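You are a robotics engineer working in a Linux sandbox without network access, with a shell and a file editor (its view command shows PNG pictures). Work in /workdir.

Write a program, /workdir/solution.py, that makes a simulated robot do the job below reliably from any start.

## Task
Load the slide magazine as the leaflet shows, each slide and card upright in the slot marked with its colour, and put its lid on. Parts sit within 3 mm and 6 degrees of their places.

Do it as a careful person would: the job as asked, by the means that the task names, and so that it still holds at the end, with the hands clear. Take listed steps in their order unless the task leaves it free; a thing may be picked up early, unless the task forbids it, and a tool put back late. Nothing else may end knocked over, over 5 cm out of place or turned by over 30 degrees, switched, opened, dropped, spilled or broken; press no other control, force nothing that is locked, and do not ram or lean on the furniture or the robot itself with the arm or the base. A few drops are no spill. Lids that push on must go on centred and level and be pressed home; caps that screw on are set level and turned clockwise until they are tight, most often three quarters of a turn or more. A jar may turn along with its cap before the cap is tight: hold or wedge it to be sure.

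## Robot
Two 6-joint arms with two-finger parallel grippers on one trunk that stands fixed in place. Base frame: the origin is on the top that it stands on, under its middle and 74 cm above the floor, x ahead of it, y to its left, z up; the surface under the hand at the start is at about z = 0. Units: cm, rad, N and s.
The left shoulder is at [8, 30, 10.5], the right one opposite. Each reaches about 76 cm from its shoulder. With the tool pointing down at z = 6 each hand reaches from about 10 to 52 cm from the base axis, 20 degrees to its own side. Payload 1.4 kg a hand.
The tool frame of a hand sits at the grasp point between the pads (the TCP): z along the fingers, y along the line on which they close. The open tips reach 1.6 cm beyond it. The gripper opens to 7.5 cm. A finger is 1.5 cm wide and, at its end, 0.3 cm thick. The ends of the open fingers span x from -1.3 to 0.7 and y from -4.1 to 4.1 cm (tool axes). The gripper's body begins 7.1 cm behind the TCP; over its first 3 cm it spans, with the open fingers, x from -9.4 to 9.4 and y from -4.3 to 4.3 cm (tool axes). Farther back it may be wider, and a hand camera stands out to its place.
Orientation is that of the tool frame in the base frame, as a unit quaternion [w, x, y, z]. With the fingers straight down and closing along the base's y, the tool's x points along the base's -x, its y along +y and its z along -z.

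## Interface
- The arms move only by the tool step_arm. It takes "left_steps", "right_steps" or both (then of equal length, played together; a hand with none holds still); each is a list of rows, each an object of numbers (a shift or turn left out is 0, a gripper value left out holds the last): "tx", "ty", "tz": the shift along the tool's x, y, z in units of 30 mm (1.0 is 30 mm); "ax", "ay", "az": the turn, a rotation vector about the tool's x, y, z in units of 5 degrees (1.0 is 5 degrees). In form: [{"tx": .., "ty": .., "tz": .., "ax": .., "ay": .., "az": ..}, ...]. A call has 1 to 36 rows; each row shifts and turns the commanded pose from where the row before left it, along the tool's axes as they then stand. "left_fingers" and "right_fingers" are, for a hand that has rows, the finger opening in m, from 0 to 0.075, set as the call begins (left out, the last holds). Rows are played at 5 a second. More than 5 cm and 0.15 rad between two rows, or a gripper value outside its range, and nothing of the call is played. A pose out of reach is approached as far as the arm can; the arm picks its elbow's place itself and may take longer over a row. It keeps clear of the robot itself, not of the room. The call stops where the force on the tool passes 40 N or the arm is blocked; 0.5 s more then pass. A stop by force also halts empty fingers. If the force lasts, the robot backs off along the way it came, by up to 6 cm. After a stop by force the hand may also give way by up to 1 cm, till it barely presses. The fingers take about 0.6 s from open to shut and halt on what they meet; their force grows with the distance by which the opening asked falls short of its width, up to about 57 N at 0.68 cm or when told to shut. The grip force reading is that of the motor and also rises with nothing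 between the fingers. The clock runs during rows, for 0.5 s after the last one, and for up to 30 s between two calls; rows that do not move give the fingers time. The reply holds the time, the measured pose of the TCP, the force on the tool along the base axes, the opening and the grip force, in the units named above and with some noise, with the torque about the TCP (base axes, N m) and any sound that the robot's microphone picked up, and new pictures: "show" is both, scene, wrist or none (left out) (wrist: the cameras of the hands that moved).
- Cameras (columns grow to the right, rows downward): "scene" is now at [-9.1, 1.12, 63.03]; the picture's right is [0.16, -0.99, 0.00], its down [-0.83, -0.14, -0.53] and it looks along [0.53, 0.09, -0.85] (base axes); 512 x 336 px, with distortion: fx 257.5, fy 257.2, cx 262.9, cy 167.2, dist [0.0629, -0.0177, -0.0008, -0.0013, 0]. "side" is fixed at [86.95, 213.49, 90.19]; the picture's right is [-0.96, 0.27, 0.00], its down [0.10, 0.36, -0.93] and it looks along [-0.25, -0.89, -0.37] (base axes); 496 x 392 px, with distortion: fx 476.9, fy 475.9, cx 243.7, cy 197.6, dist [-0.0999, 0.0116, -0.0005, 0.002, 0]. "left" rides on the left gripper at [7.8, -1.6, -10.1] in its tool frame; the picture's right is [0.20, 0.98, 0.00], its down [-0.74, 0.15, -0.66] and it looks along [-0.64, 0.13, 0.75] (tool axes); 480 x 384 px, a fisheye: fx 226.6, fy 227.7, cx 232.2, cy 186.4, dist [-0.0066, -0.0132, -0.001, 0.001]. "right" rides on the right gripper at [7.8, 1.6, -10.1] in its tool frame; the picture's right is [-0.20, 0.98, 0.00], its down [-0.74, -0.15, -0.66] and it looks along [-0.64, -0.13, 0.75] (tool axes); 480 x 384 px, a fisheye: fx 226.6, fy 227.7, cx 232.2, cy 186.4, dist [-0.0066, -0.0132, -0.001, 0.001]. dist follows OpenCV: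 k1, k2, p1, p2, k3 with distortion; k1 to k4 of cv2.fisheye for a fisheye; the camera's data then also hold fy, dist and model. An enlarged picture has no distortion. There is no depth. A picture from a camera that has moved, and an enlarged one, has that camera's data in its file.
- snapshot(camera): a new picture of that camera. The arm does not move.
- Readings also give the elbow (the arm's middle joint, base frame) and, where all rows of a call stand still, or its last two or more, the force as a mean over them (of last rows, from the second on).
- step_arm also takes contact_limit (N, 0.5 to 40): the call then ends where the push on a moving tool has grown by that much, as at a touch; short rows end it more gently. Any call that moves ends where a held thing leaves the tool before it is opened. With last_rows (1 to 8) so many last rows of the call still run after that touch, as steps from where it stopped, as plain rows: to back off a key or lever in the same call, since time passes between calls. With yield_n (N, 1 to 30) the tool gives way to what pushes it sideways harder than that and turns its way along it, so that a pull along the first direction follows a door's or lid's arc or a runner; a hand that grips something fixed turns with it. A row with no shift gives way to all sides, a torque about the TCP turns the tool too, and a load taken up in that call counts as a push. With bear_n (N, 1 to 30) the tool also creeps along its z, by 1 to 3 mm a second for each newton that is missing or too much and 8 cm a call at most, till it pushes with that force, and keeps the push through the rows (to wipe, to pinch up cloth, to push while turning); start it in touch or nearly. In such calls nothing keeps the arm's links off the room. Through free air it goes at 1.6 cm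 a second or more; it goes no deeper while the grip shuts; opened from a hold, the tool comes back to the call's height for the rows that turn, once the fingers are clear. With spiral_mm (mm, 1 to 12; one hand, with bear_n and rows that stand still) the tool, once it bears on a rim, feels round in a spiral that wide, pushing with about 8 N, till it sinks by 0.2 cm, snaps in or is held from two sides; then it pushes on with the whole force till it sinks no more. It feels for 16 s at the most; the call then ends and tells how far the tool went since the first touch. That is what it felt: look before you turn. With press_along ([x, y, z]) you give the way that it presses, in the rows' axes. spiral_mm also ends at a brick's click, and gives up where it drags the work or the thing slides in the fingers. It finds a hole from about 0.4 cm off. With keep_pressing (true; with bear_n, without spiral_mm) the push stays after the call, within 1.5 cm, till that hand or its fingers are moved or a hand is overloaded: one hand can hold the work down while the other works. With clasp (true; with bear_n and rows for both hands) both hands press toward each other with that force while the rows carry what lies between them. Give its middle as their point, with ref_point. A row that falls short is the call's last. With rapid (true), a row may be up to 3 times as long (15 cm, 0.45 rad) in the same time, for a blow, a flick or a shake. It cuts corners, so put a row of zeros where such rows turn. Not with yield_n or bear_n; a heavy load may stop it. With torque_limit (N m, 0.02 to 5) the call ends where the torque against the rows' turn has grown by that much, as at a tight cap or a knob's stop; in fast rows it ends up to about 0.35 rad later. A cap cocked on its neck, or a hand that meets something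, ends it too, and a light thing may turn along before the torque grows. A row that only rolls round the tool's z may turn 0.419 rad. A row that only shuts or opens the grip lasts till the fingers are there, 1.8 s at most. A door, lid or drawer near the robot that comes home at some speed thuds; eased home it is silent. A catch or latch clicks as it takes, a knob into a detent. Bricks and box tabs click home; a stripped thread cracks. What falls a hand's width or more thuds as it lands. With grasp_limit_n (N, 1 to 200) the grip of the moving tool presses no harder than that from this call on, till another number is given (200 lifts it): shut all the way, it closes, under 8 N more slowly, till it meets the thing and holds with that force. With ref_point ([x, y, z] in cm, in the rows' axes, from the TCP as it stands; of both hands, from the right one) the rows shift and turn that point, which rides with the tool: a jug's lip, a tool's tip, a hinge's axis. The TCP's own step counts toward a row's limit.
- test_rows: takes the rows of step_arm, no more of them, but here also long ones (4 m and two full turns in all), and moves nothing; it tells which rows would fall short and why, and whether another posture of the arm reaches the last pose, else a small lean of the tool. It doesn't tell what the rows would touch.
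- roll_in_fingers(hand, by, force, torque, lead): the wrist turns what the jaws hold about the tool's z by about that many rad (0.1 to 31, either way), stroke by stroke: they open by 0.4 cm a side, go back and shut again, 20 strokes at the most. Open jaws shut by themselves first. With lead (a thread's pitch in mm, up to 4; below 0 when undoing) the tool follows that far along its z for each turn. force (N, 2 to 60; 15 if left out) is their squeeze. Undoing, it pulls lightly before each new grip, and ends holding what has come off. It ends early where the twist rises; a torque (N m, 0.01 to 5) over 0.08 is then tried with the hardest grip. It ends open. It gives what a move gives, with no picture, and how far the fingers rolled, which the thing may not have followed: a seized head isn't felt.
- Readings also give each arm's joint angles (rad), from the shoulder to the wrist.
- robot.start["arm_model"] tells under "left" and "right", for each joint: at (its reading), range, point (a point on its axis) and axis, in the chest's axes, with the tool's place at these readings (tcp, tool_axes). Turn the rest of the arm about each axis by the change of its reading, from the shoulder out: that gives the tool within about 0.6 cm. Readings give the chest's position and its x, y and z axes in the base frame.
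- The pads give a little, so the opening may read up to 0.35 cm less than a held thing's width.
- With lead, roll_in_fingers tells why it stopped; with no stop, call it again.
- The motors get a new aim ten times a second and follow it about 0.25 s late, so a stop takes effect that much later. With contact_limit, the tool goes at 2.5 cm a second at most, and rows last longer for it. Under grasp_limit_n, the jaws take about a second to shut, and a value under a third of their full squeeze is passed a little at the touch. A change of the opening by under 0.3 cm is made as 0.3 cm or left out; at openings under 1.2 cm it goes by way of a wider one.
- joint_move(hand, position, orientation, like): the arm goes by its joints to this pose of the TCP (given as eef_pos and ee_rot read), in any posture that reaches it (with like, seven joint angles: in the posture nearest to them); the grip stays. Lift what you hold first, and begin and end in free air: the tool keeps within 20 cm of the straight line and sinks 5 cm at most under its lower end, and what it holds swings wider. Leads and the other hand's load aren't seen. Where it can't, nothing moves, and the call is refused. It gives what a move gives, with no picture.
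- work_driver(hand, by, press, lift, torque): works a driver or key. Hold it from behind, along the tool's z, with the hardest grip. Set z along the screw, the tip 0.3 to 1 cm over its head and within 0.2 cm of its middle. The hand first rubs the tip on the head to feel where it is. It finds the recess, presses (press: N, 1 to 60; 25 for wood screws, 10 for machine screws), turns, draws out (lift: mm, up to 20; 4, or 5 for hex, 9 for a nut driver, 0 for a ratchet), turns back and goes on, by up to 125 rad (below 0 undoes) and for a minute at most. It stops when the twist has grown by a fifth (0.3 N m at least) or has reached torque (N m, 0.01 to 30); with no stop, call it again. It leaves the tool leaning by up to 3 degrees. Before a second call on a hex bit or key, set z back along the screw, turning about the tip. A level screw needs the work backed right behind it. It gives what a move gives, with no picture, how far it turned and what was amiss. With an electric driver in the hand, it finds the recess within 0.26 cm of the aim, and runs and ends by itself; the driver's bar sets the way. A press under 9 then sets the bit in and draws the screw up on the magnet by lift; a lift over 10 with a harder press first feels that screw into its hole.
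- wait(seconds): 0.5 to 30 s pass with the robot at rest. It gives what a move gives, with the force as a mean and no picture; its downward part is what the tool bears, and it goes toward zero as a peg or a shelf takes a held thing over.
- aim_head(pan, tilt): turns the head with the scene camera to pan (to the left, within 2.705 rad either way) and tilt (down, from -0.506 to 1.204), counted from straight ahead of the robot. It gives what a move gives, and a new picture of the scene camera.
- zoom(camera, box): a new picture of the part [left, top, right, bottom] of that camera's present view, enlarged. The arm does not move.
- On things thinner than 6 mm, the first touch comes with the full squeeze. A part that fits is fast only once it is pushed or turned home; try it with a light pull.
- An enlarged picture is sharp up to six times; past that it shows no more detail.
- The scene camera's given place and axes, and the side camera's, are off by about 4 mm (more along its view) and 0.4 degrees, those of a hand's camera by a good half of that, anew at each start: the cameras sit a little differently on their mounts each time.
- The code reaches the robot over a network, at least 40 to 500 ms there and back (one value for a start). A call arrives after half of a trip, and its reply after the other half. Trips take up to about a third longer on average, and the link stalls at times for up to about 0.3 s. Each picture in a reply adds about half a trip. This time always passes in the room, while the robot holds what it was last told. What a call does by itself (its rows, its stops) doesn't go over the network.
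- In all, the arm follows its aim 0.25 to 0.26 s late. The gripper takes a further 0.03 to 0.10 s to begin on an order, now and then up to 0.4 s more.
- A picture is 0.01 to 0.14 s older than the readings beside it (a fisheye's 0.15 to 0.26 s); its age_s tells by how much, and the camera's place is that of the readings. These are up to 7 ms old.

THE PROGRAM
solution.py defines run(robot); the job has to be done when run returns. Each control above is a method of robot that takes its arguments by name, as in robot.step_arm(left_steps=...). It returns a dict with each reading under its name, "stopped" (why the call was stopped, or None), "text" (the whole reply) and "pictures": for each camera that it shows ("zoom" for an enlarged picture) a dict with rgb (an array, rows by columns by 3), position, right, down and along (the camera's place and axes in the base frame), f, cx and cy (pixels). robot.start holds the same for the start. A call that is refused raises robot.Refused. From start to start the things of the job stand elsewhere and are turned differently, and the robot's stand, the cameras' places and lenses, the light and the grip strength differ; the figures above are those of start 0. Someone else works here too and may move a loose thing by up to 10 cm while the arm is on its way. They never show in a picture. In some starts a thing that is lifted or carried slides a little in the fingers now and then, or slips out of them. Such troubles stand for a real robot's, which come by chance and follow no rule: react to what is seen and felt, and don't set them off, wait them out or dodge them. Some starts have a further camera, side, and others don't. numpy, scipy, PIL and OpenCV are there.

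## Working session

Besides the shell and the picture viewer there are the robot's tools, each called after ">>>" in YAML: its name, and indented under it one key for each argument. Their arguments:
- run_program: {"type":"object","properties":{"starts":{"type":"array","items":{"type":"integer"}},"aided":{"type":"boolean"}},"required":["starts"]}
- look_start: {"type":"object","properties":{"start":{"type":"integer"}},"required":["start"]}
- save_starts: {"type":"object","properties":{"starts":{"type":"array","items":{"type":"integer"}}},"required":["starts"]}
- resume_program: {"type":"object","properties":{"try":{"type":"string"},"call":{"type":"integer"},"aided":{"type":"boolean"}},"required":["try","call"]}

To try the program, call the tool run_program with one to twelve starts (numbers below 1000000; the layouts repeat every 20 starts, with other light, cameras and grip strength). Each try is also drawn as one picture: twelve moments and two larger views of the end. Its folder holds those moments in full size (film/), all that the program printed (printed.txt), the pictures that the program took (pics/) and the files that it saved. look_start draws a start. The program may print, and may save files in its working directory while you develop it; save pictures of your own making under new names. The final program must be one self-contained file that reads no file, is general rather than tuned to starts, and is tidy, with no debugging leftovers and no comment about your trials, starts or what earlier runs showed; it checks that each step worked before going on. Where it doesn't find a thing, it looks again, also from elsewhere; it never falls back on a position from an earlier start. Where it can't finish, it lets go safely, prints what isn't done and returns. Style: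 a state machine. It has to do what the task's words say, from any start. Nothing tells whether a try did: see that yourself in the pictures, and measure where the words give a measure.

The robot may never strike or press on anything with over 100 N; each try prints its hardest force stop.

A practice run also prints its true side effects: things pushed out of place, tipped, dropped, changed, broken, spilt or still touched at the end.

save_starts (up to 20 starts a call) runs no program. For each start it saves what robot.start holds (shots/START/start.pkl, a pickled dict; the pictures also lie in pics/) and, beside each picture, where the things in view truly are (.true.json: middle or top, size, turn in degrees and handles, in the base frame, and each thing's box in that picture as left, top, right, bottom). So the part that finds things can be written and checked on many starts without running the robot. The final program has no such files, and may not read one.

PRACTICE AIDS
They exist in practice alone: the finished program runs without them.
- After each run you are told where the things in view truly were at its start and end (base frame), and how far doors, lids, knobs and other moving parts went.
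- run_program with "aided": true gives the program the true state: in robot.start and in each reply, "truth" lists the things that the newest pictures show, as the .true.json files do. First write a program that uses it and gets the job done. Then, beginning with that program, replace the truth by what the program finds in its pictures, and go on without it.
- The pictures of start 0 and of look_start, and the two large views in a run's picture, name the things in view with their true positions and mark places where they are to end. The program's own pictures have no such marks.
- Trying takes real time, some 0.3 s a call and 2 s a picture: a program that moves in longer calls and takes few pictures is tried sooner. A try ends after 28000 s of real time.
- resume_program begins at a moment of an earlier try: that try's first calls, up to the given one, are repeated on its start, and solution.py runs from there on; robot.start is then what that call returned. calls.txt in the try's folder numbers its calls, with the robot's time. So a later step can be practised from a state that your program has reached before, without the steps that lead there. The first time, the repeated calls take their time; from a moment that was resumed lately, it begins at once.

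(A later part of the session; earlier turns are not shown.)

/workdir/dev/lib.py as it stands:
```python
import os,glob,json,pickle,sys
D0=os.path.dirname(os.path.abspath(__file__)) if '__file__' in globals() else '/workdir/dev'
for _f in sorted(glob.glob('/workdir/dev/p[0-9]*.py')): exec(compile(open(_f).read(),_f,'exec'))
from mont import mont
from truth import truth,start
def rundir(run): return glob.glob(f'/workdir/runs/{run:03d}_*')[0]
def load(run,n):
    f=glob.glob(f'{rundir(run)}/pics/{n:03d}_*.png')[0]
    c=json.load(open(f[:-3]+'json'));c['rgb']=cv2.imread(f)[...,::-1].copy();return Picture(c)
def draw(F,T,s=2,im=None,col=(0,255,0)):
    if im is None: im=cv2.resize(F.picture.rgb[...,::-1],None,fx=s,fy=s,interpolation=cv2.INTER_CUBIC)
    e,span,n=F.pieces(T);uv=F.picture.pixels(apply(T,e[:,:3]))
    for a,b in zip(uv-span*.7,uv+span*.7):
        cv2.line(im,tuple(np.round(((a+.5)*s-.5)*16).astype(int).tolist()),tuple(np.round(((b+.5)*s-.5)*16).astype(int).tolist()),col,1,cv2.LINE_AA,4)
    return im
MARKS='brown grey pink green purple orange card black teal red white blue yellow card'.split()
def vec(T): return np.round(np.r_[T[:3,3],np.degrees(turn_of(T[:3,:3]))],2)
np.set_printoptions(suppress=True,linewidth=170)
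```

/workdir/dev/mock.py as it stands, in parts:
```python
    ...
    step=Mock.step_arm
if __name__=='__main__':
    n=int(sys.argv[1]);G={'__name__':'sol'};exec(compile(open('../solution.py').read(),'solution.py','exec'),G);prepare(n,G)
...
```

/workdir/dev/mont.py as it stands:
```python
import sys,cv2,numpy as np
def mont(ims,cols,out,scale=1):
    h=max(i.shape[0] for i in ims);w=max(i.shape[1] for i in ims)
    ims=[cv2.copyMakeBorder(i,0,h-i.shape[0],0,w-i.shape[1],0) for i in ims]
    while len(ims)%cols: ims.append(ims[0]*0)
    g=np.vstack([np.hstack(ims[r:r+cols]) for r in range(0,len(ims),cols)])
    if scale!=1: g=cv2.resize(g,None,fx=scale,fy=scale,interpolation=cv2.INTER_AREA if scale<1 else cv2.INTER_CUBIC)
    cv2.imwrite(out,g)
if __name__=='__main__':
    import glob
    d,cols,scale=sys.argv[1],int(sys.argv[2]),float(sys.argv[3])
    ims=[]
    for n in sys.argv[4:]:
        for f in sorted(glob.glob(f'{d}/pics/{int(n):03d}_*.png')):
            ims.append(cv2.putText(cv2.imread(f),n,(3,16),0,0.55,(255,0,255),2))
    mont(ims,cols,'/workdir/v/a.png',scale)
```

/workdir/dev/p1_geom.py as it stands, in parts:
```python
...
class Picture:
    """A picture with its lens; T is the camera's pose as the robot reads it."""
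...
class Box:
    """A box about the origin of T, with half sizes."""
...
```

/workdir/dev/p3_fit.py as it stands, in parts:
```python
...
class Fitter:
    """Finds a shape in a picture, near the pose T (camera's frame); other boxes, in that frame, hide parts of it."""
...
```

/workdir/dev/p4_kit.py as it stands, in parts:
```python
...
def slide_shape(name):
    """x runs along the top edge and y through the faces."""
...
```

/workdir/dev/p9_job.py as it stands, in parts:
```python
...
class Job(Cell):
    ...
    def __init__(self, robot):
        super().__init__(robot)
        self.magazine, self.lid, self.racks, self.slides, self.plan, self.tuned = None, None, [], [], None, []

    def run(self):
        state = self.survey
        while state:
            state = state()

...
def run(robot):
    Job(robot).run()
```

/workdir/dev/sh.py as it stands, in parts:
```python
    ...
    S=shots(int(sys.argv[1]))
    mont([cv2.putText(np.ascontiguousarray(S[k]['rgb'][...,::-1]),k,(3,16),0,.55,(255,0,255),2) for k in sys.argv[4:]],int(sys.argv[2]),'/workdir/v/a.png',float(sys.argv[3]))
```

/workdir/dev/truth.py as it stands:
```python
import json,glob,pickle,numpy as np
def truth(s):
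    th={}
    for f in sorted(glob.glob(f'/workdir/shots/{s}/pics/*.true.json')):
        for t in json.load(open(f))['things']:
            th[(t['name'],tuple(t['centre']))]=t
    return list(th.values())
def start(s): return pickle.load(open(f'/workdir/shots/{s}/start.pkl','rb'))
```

```bash
cd /workdir/dev; cut -c1-170 ../runs/014_start8/log.txt | head -100
cat > fv.py <<'EOF'
"""fv.py run[:start] cols scale fit numbers -> v/a.png"""
from lib import *
def rdir(a):
    r,_,s=a.partition(':');return sorted(glob.glob(f'/workdir/runs/{int(r):03d}_start{s or "*"}'))[0]
def pic(d,n):
    f=glob.glob(f'{d}/pics/{n:03d}_*.png')[0]
    c=json.load(open(f[:-3]+'json'));c['rgb']=cv2.imread(f)[...,::-1].copy();return Picture(c)
def shape_of(n): return {'magazine':magazine_shape,'rack':rack_shape,'lid':lid_shape}.get(n,lambda:slide_shape(n))()
def fit(d,k):
    z=dict(np.load(f'{d}/fits/{k:04d}.npz'));z['name']=str(z['name']);z['pic']=pic(d,int(z['n']))
    z['F']=Fitter(z['pic'],shape_of(z['name']),z['T'],[Box(h[:16].reshape(4,4),h[16:]) for h in z['hide']]);return z
if __name__=='__main__':
    d=rdir(sys.argv[1]);ims=[];s=float(sys.argv[3])
    for a in sys.argv[4:]:
        z=fit(d,int(a.rstrip('r')));im=cv2.resize(z['pic'].rgb[...,::-1],None,fx=s,fy=s,interpolation=cv2.INTER_CUBIC if s>1 else cv2.INTER_AREA)
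        if a[-1]!='r': draw(z['F'],z['T'],s,im,(0,0,255));draw(z['F'],z['fit'],s,im)
        ims.append(cv2.putText(im,f"{a} {z['name']} {z['score']:.2f}",(3,16),0,.5,(255,0,255),2))
    mont(ims,int(sys.argv[2]),'/workdir/v/a.png')
EOF
```

```text
[0 0s] SURVEY 
[12 25s] CHOOSE 
[12 25s] TUNE left brown op=7.49
[14 33s]   #1   magazine s=0.81 c=0.84 n=164 d=[ 1.17 -0.95 -0.16 -0.83 -2.61  0.69] sd=[1.86 2.21 1.15] 0.8s
[16 36s]   #2   magazine s=0.85 c=0.94 n=152 d=[-0.05  0.11 -0.02  0.06 -0.04 -0.09] sd=[0.18 0.14 0.12] 0.7s
[16 36s] CHOOSE left brown op=2.46
[16 36s] APPROACH left brown op=2.46 grip=[  0.6    0.     3.16 175.73   0.   -38.96] cost=0.06 q=[0.05 0.49 1.44 1.03 1.97 1.14]
[18 39s]   #3   rack     s=0.67 c=0.62 n=199 d=[-0.28 -0.53 -0.06 -0.07  0.09  0.9 ] sd=[1.46 1.44 0.11] 0.8s
[18 39s]   #4   brown    s=0.69 c=0.00 n=25 d=[ 0.09  0.02 -0.01 -0.2   0.01  0.14] sd=[0.25 0.08 0.05] 0.3s
[18 39s] GRASP left brown op=2.46
[20 43s]   #5   rack     s=0.55 c=0.64 n=68 d=[-0.04 -0.02 -0.01 -0.05  0.01  0.31] sd=[0.08 0.08 0.07] 0.7s
[20 43s]   #6   brown    s=0.57 c=0.00 n=24 d=[ 0.01  0.04 -0.02 -0.29  0.02  0.02] sd=[0.09 0.05 0.05] 0.3s
[23 49s]   #7   brown    s=0.79 c=0.00 n=20 d=[-0.06 -0.01  0.06 -0.06  0.14  0.01] sd=[0.12 0.04 0.1 ] 0.3s
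[23 49s] CARRY left brown op=0.2 off=[-14.12 -11.85   6.69   0.06   0.19  20.59]
[25 52s]   #8   brown    s=0.78 c=0.00 n=20 d=[-0.01  0.    0.   -0.04  0.09 -0.01] sd=[0.08 0.03 0.07] 0.3s
[26 52s]   #9   magazine s=0.82 c=0.93 n=161 d=[-0.02  0.01 -0.    0.1  -0.01 -0.1 ] sd=[0.14 0.15 0.07] 0.7s
[26 52s] ALIGN left brown op=0.2 off=[ 0.18 -0.63  6.74  0.07 -0.17  0.47]
[28 56s]   #10   brown    s=0.76 c=0.00 n=20 d=[-0.    0.    0.    0.02  0.07  0.02] sd=[0.08 0.03 0.06] 0.3s
[29 56s]   #11   magazine s=0.83 c=0.95 n=149 d=[-0.    0.01 -0.01  0.04  0.05 -0.  ] sd=[0.11 0.12 0.06] 0.8s
[29 56s] INSERT left brown op=0.2 off=[0.03 0.04 2.72 0.17 0.08 0.27]
[30 59s]     nudge [ 0.02 -0.05  1.02 -0.06 -0.18  0.27] -> [ 0.21 -0.08  0.43  0.    0.08  0.28] [ -2  14   1 -11  -1  -2] [0.2, 1.1, 1.7]
[31 61s]     nudge [ 0.21 -0.08  1.23  0.    0.08  0.28] -> [ 0.22 -0.19  1.15 -0.01  0.1   0.27] [ 2  3 -2  0  0  2] [-0.7, 0.9, 6.3]
[32 61s]   #12   brown    s=0.79 c=0.00 n=20 d=[-0.02 -0.    0.    0.01  0.17  0.  ] sd=[0.08 0.03 0.06] 0.3s
[33 61s]   #13   magazine s=0.81 c=0.94 n=149 d=[ 0.   -0.03 -0.01  0.02  0.08  0.03] sd=[0.09 0.1  0.04] 0.7s
[33 61s] RELEASE left brown op=0.2 off=[ 0.06  0.28  2.03 -0.18  0.12  0.23]
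[36 66s]   #14   magazine s=0.83 c=0.95 n=149 d=[ 0.01 -0.    0.01 -0.   -0.02 -0.  ] sd=[0.11 0.11 0.05] 0.7s
[37 66s]   #15   brown    s=0.77 c=0.00 n=20 d=[ 0.    0.02 -0.   -0.23 -0.    0.04] sd=[0.08 0.06 0.05] 0.3s
[37 66s] CHOOSE left brown op=1.01 off=[ 0.    0.01 -0.   -0.23 -0.    0.03]
[37 66s] APPROACH left grey op=1.01 grip=[  1.07   0.     3.05 166.3    0.   -68.88] cost=0.34 q=[-0.01  0.8   1.    0.93  2.26  0.98]
[39 70s]   #16   rack     s=0.56 c=0.26 n=153 d=[0.05 0.51 0.17 0.63 0.11 0.53] sd=[0.24 0.38 0.2 ] 0.7s
[39 70s]   #17 W rack     s=0.35 c=0.41 n=124 d=[-0.    1.41  0.01  0.05 -0.02  4.2 ] sd=[1.22 1.26 0.2 ] 0.7s
[39 70s]   #18   grey     s=0.66 c=0.00 n=21 d=[ 0.44 -0.08 -0.03  1.61  0.04  0.05] sd=[0.3  0.07 0.06] 0.3s
[39 70s] GRASP left grey op=2.42
[41 75s]   #19   rack     s=0.58 c=0.54 n=72 d=[ 0.01 -0.08  0.14 -0.02  0.11 -0.63] sd=[0.16 0.09 0.08] 0.7s
[41 75s]   #20   grey     s=0.18 c=0.00 n=22 d=[-0.05  0.05 -0.03 -0.25  0.04  0.13] sd=[0.15 0.04 0.05] 0.3s
[42 77s]     nudge [-0.05 -0.03 -0.73 -0.04  0.37  0.32] -> [ 0.02  0.12 -0.08 -0.01 -0.04  0.07] [-3 -9 -7  3 -3 -9] [4.8, -0.4, 0.4]
[45 82s]   #21   grey     s=0.72 c=0.00 n=20 d=[-0.05  0.02  0.06  0.14  0.07  0.1 ] sd=[0.11 0.03 0.1 ] 0.3s
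[45 82s] CARRY left grey op=0.2 off=[-27.22  -9.15   6.9    1.93   0.9   21.05]
[47 86s]   #22   grey     s=0.75 c=0.00 n=20 d=[-0.01  0.01  0.    0.01 -0.04  0.01] sd=[0.06 0.03 0.05] 0.3s
[48 86s]   #23   magazine s=0.78 c=0.94 n=152 d=[-0.   -0.06  0.02 -0.08  0.06 -0.11] sd=[0.17 0.19 0.11] 0.7s
[48 86s] ALIGN left grey op=0.2 off=[ 0.1  -0.54  6.27 -0.39 -0.2   0.22]
[50 90s]   #24   grey     s=0.67 c=0.00 n=20 d=[-0.    0.   -0.   -0.03 -0.06 -0.04] sd=[0.06 0.03 0.05] 0.3s
[50 90s]   #25 W grey     s=0.64 c=0.00 n=20 d=[-0.22 -0.01 -0.1  -0.03  2.42  0.  ] sd=[0.52 0.03 0.41] 0.3s
[51 90s]   #26   magazine s=0.78 c=0.96 n=137 d=[ 0.04  0.03 -0.04 -0.08  0.11  0.01] sd=[0.11 0.11 0.06] 0.7s
[51 90s] INSERT left grey op=0.2 off=[ 0.03 -0.07  2.57  0.09 -0.11  0.16]
[52 93s]     nudge [-0.07  0.02  0.87 -0.14  0.02  0.16] -> [ 0.28  0.02  0.54  0.01 -0.16  0.27] [ -3  12  -3 -12   4  -2] [-0.4, 1.3, 2.4]
[53 95s]     nudge [ 0.28  0.02  1.34  0.01 -0.16  0.27] -> [ 0.43  0.22  1.31  0.88 -0.48  0.49] [ 2  8 -5  4 14  4] [-3.2, 1.8, 5.5]
[54 95s]   #27   grey     s=0.55 c=0.00 n=17 d=[-0.    0.    0.   -0.05 -0.02 -0.03] sd=[0.06 0.03 0.04] 0.3s
[54 95s]   #28 W grey     s=0.62 c=0.00 n=17 d=[-0.14 -0.01 -0.02 -0.01  3.79 -0.  ] sd=[0.52 0.03 0.41] 0.3s
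[55 95s]   #29   magazine s=0.78 c=0.95 n=129 d=[-0.06 -0.05 -0.02 -0.04  0.1   0.07] sd=[0.1  0.1  0.05] 0.7s
[55 95s] RELEASE left grey op=0.2 off=[-0.21  0.18  2.16 -0.45  1.    0.36]
[58 100s]   #30   magazine s=0.77 c=0.95 n=140 d=[-0.07 -0.01  0.06 -0.01  0.09  0.08] sd=[0.1  0.11 0.05] 0.7s
[59 100s]   #31   grey     s=0.34 c=0.00 n=18 d=[-0.01  0.1   0.01 -1.9   0.1   0.18] sd=[0.08 0.06 0.05] 0.3s
[59 100s]   #32 W grey     s=0.64 c=0.00 n=24 d=[ 0.09  0.57  1.58 -7.4  -5.56  1.02] sd=[0.41 0.31 0.6 ] 0.3s
[59 100s] CHOOSE left grey op=1.01 off=[ 0.09  0.56  1.57 -7.39 -5.56  1.03]
[59 100s] APPROACH left pink op=1.01 grip=[  0.97   0.     3.09 169.14   0.   -61.56] cost=0.25 q=[0.12 0.73 1.07 1.08 2.22 1.16]
[61 104s]   #33   rack     s=0.38 c=0.36 n=192 d=[0.03 0.29 0.   0.14 0.05 1.19] sd=[0.17 0.14 0.09] 0.8s
[61 104s]   #34 W rack     s=0.33 c=0.46 n=233 d=[ 0.57  1.1  -0.03 -0.02 -0.1   3.68] sd=[1.21 1.21 0.09] 0.9s
[61 104s]   #35   pink     s=0.49 c=0.00 n=25 d=[ 0.03  0.1  -0.01 -1.89 -0.01 -0.03] sd=[0.26 0.08 0.06] 0.3s
[61 104s] GRASP left pink op=2.42
[63 109s]   #36   rack     s=0.31 c=0.47 n=119 d=[ 0.01  0.03  0.03 -0.01  0.03 -0.23] sd=[0.07 0.06 0.07] 0.7s
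[63 109s]   #37   pink     s=0.15 c=0.00 n=22 d=[-0.01  0.01  0.    0.    0.01  0.05] sd=[0.13 0.06 0.07] 0.3s
[66 115s]   #38   pink     s=0.88 c=0.00 n=21 d=[-0.04  0.    0.08  0.07 -0.16  0.  ] sd=[0.11 0.03 0.1 ] 0.3s
[66 115s] CARRY left pink op=0.2 off=[-20.21  -5.13   5.33  -1.2   -0.24  21.76]
[68 119s]   #39   pink     s=0.84 c=0.00 n=21 d=[-0.    0.    0.    0.   -0.05  0.01] sd=[0.06 0.03 0.05] 0.3s
[69 119s]   #40   magazine s=0.81 c=0.94 n=151 d=[ 0.06  0.03  0.02  0.02  0.03 -0.1 ] sd=[0.14 0.15 0.07] 0.7s
[69 119s] ALIGN left pink op=0.2 off=[-0.13 -0.68  6.51 -0.17 -0.07  0.67]
[71 122s]   #41   pink     s=0.73 c=0.00 n=21 d=[ 0.   -0.    0.01  0.03 -0.07 -0.07] sd=[0.05 0.03 0.05] 0.3s
[72 122s]   #42   magazine s=0.77 c=0.87 n=138 d=[ 0.05  0.03 -0.02 -0.06  0.06 -0.02] sd=[0.11 0.11 0.05] 0.7s
[73 125s]     nudge [-0.15  0.06 -0.37  0.14  0.3   0.08] -> [ 0.02 -0.12  0.02 -0.69 -0.56  0.56] [  0 -10   0  -4  -2  11] [2.7, -2.3, 1.2]
[74 126s]     nudge [ 0.02 -0.12  0.02 -0.69 -0.56  0.56] -> [-0.01 -0.07 -0.02 -0.53 -0.44  0.49] [ 0  1  0  1  1 -2] [0.7, -0.6, 0.3]
[74 126s] INSERT left pink op=0.2 off=[ 0.05  0.01  2.58  0.69 -0.05  0.49]
[75 127s]     nudge [-0.01 -0.07  0.88 -0.53 -0.44  0.49] -> [-0.   -0.1   0.08 -0.17 -0.07  1.11] [ 2 20  2 -3  4 16] [0.6, 0.0, 1.4]
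[76 129s]     nudge [-0.   -0.1   0.88 -0.17 -0.07  1.11] -> [-0.01 -0.07  0.64  0.21  0.02  1.18] [2 7 0 0 5 3] [0.5, 0.0, 2.0]
[77 129s]   #43   pink     s=0.72 c=0.00 n=14 d=[ 0.   -0.01  0.01  0.02  0.02 -0.1 ] sd=[0.05 0.03 0.05] 0.3s
[78 129s]   #44   magazine s=0.78 c=0.92 n=139 d=[-0.03  0.01 -0.01 -0.03  0.09  0.05] sd=[0.1  0.1  0.05] 0.6s
[78 129s] RELEASE left pink op=0.2 off=[ 0.18  0.03  1.54 -0.16  0.22  1.17]
[81 133s]   #45   magazine s=0.78 c=0.94 n=147 d=[-0.02 -0.03  0.04  0.02  0.04  0.02] sd=[0.1  0.11 0.05] 0.7s
[82 133s]   #46   pink     s=0.69 c=0.00 n=18 d=[ 0.04  0.02 -0.03  0.12  0.35  0.25] sd=[0.08 0.06 0.05] 0.3s
[82 133s] CHOOSE left pink op=0.82 off=[ 0.03  0.   -0.01  0.13  0.3   0.2 ]
[82 133s] APPROACH left green op=0.82 grip=[  0.6    0.     3.16 175.73   0.   -38.96] cost=0.06 q=[-0.11  0.64  1.21  1.06  1.94  0.99]
[84 138s]   #47   rack     s=0.77 c=0.68 n=154 d=[ 0.12 -0.02 -0.07 -0.13 -0.13 -0.44] sd=[0.16 0.15 0.09] 0.7s
[84 138s]   #48   green    s=0.65 c=0.00 n=23 d=[-0.06  0.02 -0.   -0.17 -0.03  0.01] sd=[0.27 0.07 0.04] 0.3s
[84 138s] GRASP left green op=2.42
[86 141s]   #49   rack     s=0.53 c=0.59 n=51 d=[-0.01 -0.03 -0.04 -0.04 -0.03  0.11] sd=[0.12 0.08 0.07] 0.6s
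[86 141s]   #50   green    s=0.71 c=0.00 n=22 d=[ 0.02  0.02 -0.02  0.16 -0.05  0.08] sd=[0.09 0.04 0.05] 0.3s
[89 148s]   #51   green    s=0.78 c=0.00 n=20 d=[-0.07 -0.01  0.08 -0.05  0.12  0.06] sd=[0.11 0.03 0.1 ] 0.3s
[89 148s] CARRY left green op=0.2 off=[-21.65 -12.02   6.83  -0.04   0.09  21.4 ]
[91 151s]   #52   green    s=0.76 c=0.00 n=20 d=[-0.01 -0.    0.01 -0.03  0.15 -0.01] sd=[0.08 0.03 0.06] 0.3s
[92 151s]   #53   magazine s=0.83 c=0.93 n=155 d=[-0.01  0.06  0.05  0.15 -0.01 -0.08] sd=[0.15 0.15 0.07] 0.7s
[92 151s] ALIGN left green op=0.2 off=[-0.03 -0.85  6.4  -0.59 -0.1   0.27]
[94 155s]   #54   green    s=0.66 c=0.00 n=20 d=[-0.01 -0.    0.01  0.02  0.08  0.01] sd=[0.07 0.03 0.06] 0.3s
[94 155s]   #55 W green    s=0.77 c=0.00 n=20 d=[-0.05 -0.    0.09 -0.04  1.66  0.01] sd=[0.51 0.03 0.41] 0.3s
[95 155s]   #56   magazine s=0.82 c=0.94 n=143 d=[ 0.06  0.06 -0.02  0.05  0.01 -0.08] sd=[0.11 0.11 0.05] 0.7s
[96 158s]     nudge [ 0.07  0.02 -0.08  1.18 -1.05  0.1 ] -> [-0.04 -0.34 -0.02 -0.1  -0.55 -0.21] [ -9  -2  -2   0 -27  -6] [2.9, -2.7, 0.3]
[97 159s]     nudge [-0.04 -0.34 -0.02 -0.1  -0.55 -0.21] -> [ 0.02 -0.06 -0.16  0.02 -0.32 -0.19] [-7  2  2 -2 -1 -7] [3.0, -1.8, 1.0]
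[97 159s] INSERT left green op=0.2 off=[ 0.04  0.04  2.44  0.21  0.24 -0.19]
[98 160s]     nudge [ 0.02 -0.06  0.74  0.02 -0.32 -0.19] -> [ 0.16 -0.02  0.35  0.47 -0.31  0.41] [ 2 12 -2 -2 10 12] [-1.5, 0.2, 2.2]
[99 162s]     nudge [ 0.16 -0.02  1.15  0.47 -0.31  0.41] -> [0.08 0.04 0.25 0.96 0.63 1.05] [ 0 23  0  0  2 12] [0.0, 0.5, 2.2]
[100 162s]   #57   green    s=0.70 c=0.00 n=11 d=[ 0.   -0.    0.01 -0.01  0.03 -0.02] sd=[0.12 0.03 0.15] 0.3s
```

```bash
cd /workdir/dev; cut -c1-170 ../runs/014_start8/log.txt | sed -n '101,115p'; python3 fv.py 14 3 0.9 16 19 20 33 36 37 62 62r 3
```

```text
[100 162s]   #58 W green    s=0.46 c=0.00 n=14 d=[ 0.33  0.   -0.16  0.01 -5.33  0.04] sd=[0.52 0.03 0.43] 0.3s
[101 162s]   #59   magazine s=0.79 c=0.93 n=142 d=[-0.06 -0.    0.01  0.02  0.04  0.01] sd=[0.12 0.11 0.05] 0.7s
[101 162s] RELEASE left green op=0.2 off=[ 0.12  0.07  1.11 -1.21  0.26  1.04]
[104 167s]   #60   magazine s=0.82 c=0.95 n=145 d=[ 0.03  0.01  0.04 -0.02 -0.01  0.01] sd=[0.1  0.11 0.05] 0.7s
[105 167s]   #61   green    s=0.73 c=0.00 n=16 d=[ 0.03  0.01 -0.01 -0.04  0.18 -0.09] sd=[0.07 0.06 0.05] 0.3s
[105 167s] CHOOSE left green op=0.82 off=[ 0.03  0.   -0.01 -0.04  0.15 -0.06]
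[105 167s] APPROACH left purple op=0.82 grip=[ -0.6    0.     3.16   0.   155.    -0.  ] cost=0.06 q=[ 1.12  0.36  1.58  1.    1.19 -1.05]
[107 176s]   #62   rack     s=0.27 c=0.27 n=101 d=[ 0.33  2.49 -0.01  0.19 -0.32 -7.06] sd=[1.33 1.3  0.09] 0.7s
[107 176s]   #63 W rack     s=0.27 c=0.26 n=105 d=[ 0.34  2.5   0.01 -0.07 -0.22 -7.18] sd=[1.79 1.77 0.09] 0.7s
[107 176s] Traceback (most recent call last):
  File "solution.py", line 1403, in run
    _D['job']=job;job.run()
                  ~~~~~~~^^
  File "solution.py", line 1159, in run
    state = state()Traceback (most recent call last):
  File "/workdir/dev/fv.py", line 15, in <module>
    z=fit(d,int(a.rstrip('r')));im=cv2.resize(z['pic'].rgb[...,::-1],None,fx=s,fy=s,interpolation=cv2.INTER_CUBIC if s>1 else cv2.INTER_AREA)
  File "/workdir/dev/fv.py", line 10, in fit
    z=dict(np.load(f'{d}/fits/{k:04d}.npz'));z['name']=str(z['name']);z['pic']=pic(d,int(z['n']))
                                                                               ~~~^^^^^^^^^^^^^^^
  File "/workdir/dev/fv.py", line 6, in pic
    f=glob.glob(f'{d}/pics/{n:03d}_*.png')[0]
      ~~~~~~~~~~~~~~~~~~~~~~~~~~~~~~~~~~~~^^^
IndexError: list index out of range
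```

```bash
cd /workdir/dev; ls ../runs/014_start8/pics | tr '\n' ' '; du -sh ../runs/014_start8; df -h /workdir | tail -1
```

```text
000_left.json 000_left.png 000_right.json 000_right.png 000_scene.json 000_scene.png 000_side.json 000_side.png 006_scene.json 006_scene.png 007_scene.json 007_scene.png 008_zoom.json 008_zoom.png 009_zoom.json 009_zoom.png 010_zoom.json 010_zoom.png 012_scene.json 012_scene.png 013_zoom.json 013_zoom.png 014_zoom.json 014_zoom.png 017_zoom.json 017_zoom.png 019_zoom.json 019_zoom.png 022_zoom.json 022_zoom.png 024_zoom.json 024_zoom.png 028_zoom.json 028_zoom.png 031_zoom.json 031_zoom.png 032_zoom.json 032_zoom.png 034_zoom.json 034_zoom.png 035_zoom.json 035_zoom.png 039_zoom.json 039_zoom.png 040_zoom.json 040_zoom.png 044_zoom.json 044_zoom.png 045_zoom.json 045_zoom.png 047_zoom.json 047_zoom.png 050_zoom.json 050_zoom.png 055_zoom.json 055_zoom.png 058_zoom.json 058_zoom.png 059_zoom.json 059_zoom.png 061_zoom.json 061_zoom.png 062_zoom.json 062_zoom.png 066_zoom.json 066_zoom.png 067_zoom.json 067_zoom.png 071_zoom.json 071_zoom.png 072_zoom.json 072_zoom.png 074_zoom.json 074_zoom.png 077_zoom.json 077_zoom.png 081_zoom.json 081_zoom.png 083_zoom.json 083_zoom.png 084_zoom.json 084_zoom.png 087_zoom.json 087_zoom.png 088_zoom.json 088_zoom.png 093_zoom.json 093_zoom.png 095_zoom.json 095_zoom.png 098_zoom.json 098_zoom.png 099_zoom.json 099_zoom.png 102_zoom.json 102_zoom.png 104_zoom.json 104_zoom.png 108_zoom.json 108_zoom.png 110_zoom.json 110_zoom.png 111_zoom.json 111_zoom.png 113_zoom.json 113_zoom.png 114_zoom.json 114_zoom.png 120_zoom.json 120_zoom.png 121_zoom.json 121_zoom.png 125_zoom.json 125_zoom.png 126_zoom.json 126_zoom.png 129_zoom.json 129_zoom.png 37M	../runs/014_start8
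/dev/vda        252G  2.2G   80G   3% /
```

```bash
cd /workdir/dev; sed -n '1,26p' ../runs/014_start8/calls.txt | tr '\n' ';'; wc -l ../runs/014_start8/calls.txt
```

```text
1 0.9 s joint_move;2 5.5 s step_arm;3 6.3 s joint_move;4 10.3 s step_arm;5 10.4 s snapshot;6 13.0 s aim_head;7 13.1 s zoom;8 15.8 s zoom;9 19.8 s zoom;10 25.4 s aim_head;11 25.5 s zoom;12 28.1 s zoom;13 32.7 s step_arm;14 32.8 s zoom;15 35.7 s step_arm;16 35.8 s zoom;17 39.4 s step_arm;18 39.5 s zoom;19 42.9 s step_arm;20 43.0 s zoom;21 46.6 s step_arm;22 49.2 s step_arm;23 49.3 s zoom;24 52.2 s step_arm;25 52.3 s zoom;26 52.7 s zoom;107 ../runs/014_start8/calls.txt
```

```bash
cd /workdir/dev; python3 - <<'EOF'
s=open('fv.py').read()
s=s.replace("""    f=glob.glob(f'{d}/pics/{n:03d}_*.png')[0]
""","""    calls=[int(l.split()[0]) for l in open(d+'/calls.txt') if l.split()[-1] in('zoom','snapshot','aim_head')]
    fs=sorted((f for f in glob.glob(f'{d}/pics/*.png') if '/000_' not in f),key=lambda f:int(os.path.basename(f).split('_')[0]))
    f=fs[calls.index(n)-len(calls)]
""")
open('fv.py','w').write(s)
EOF
python3 fv.py 14 3 0.9 16 19 20 33 36 37 62 62r 3
```

```text
(no output)
```

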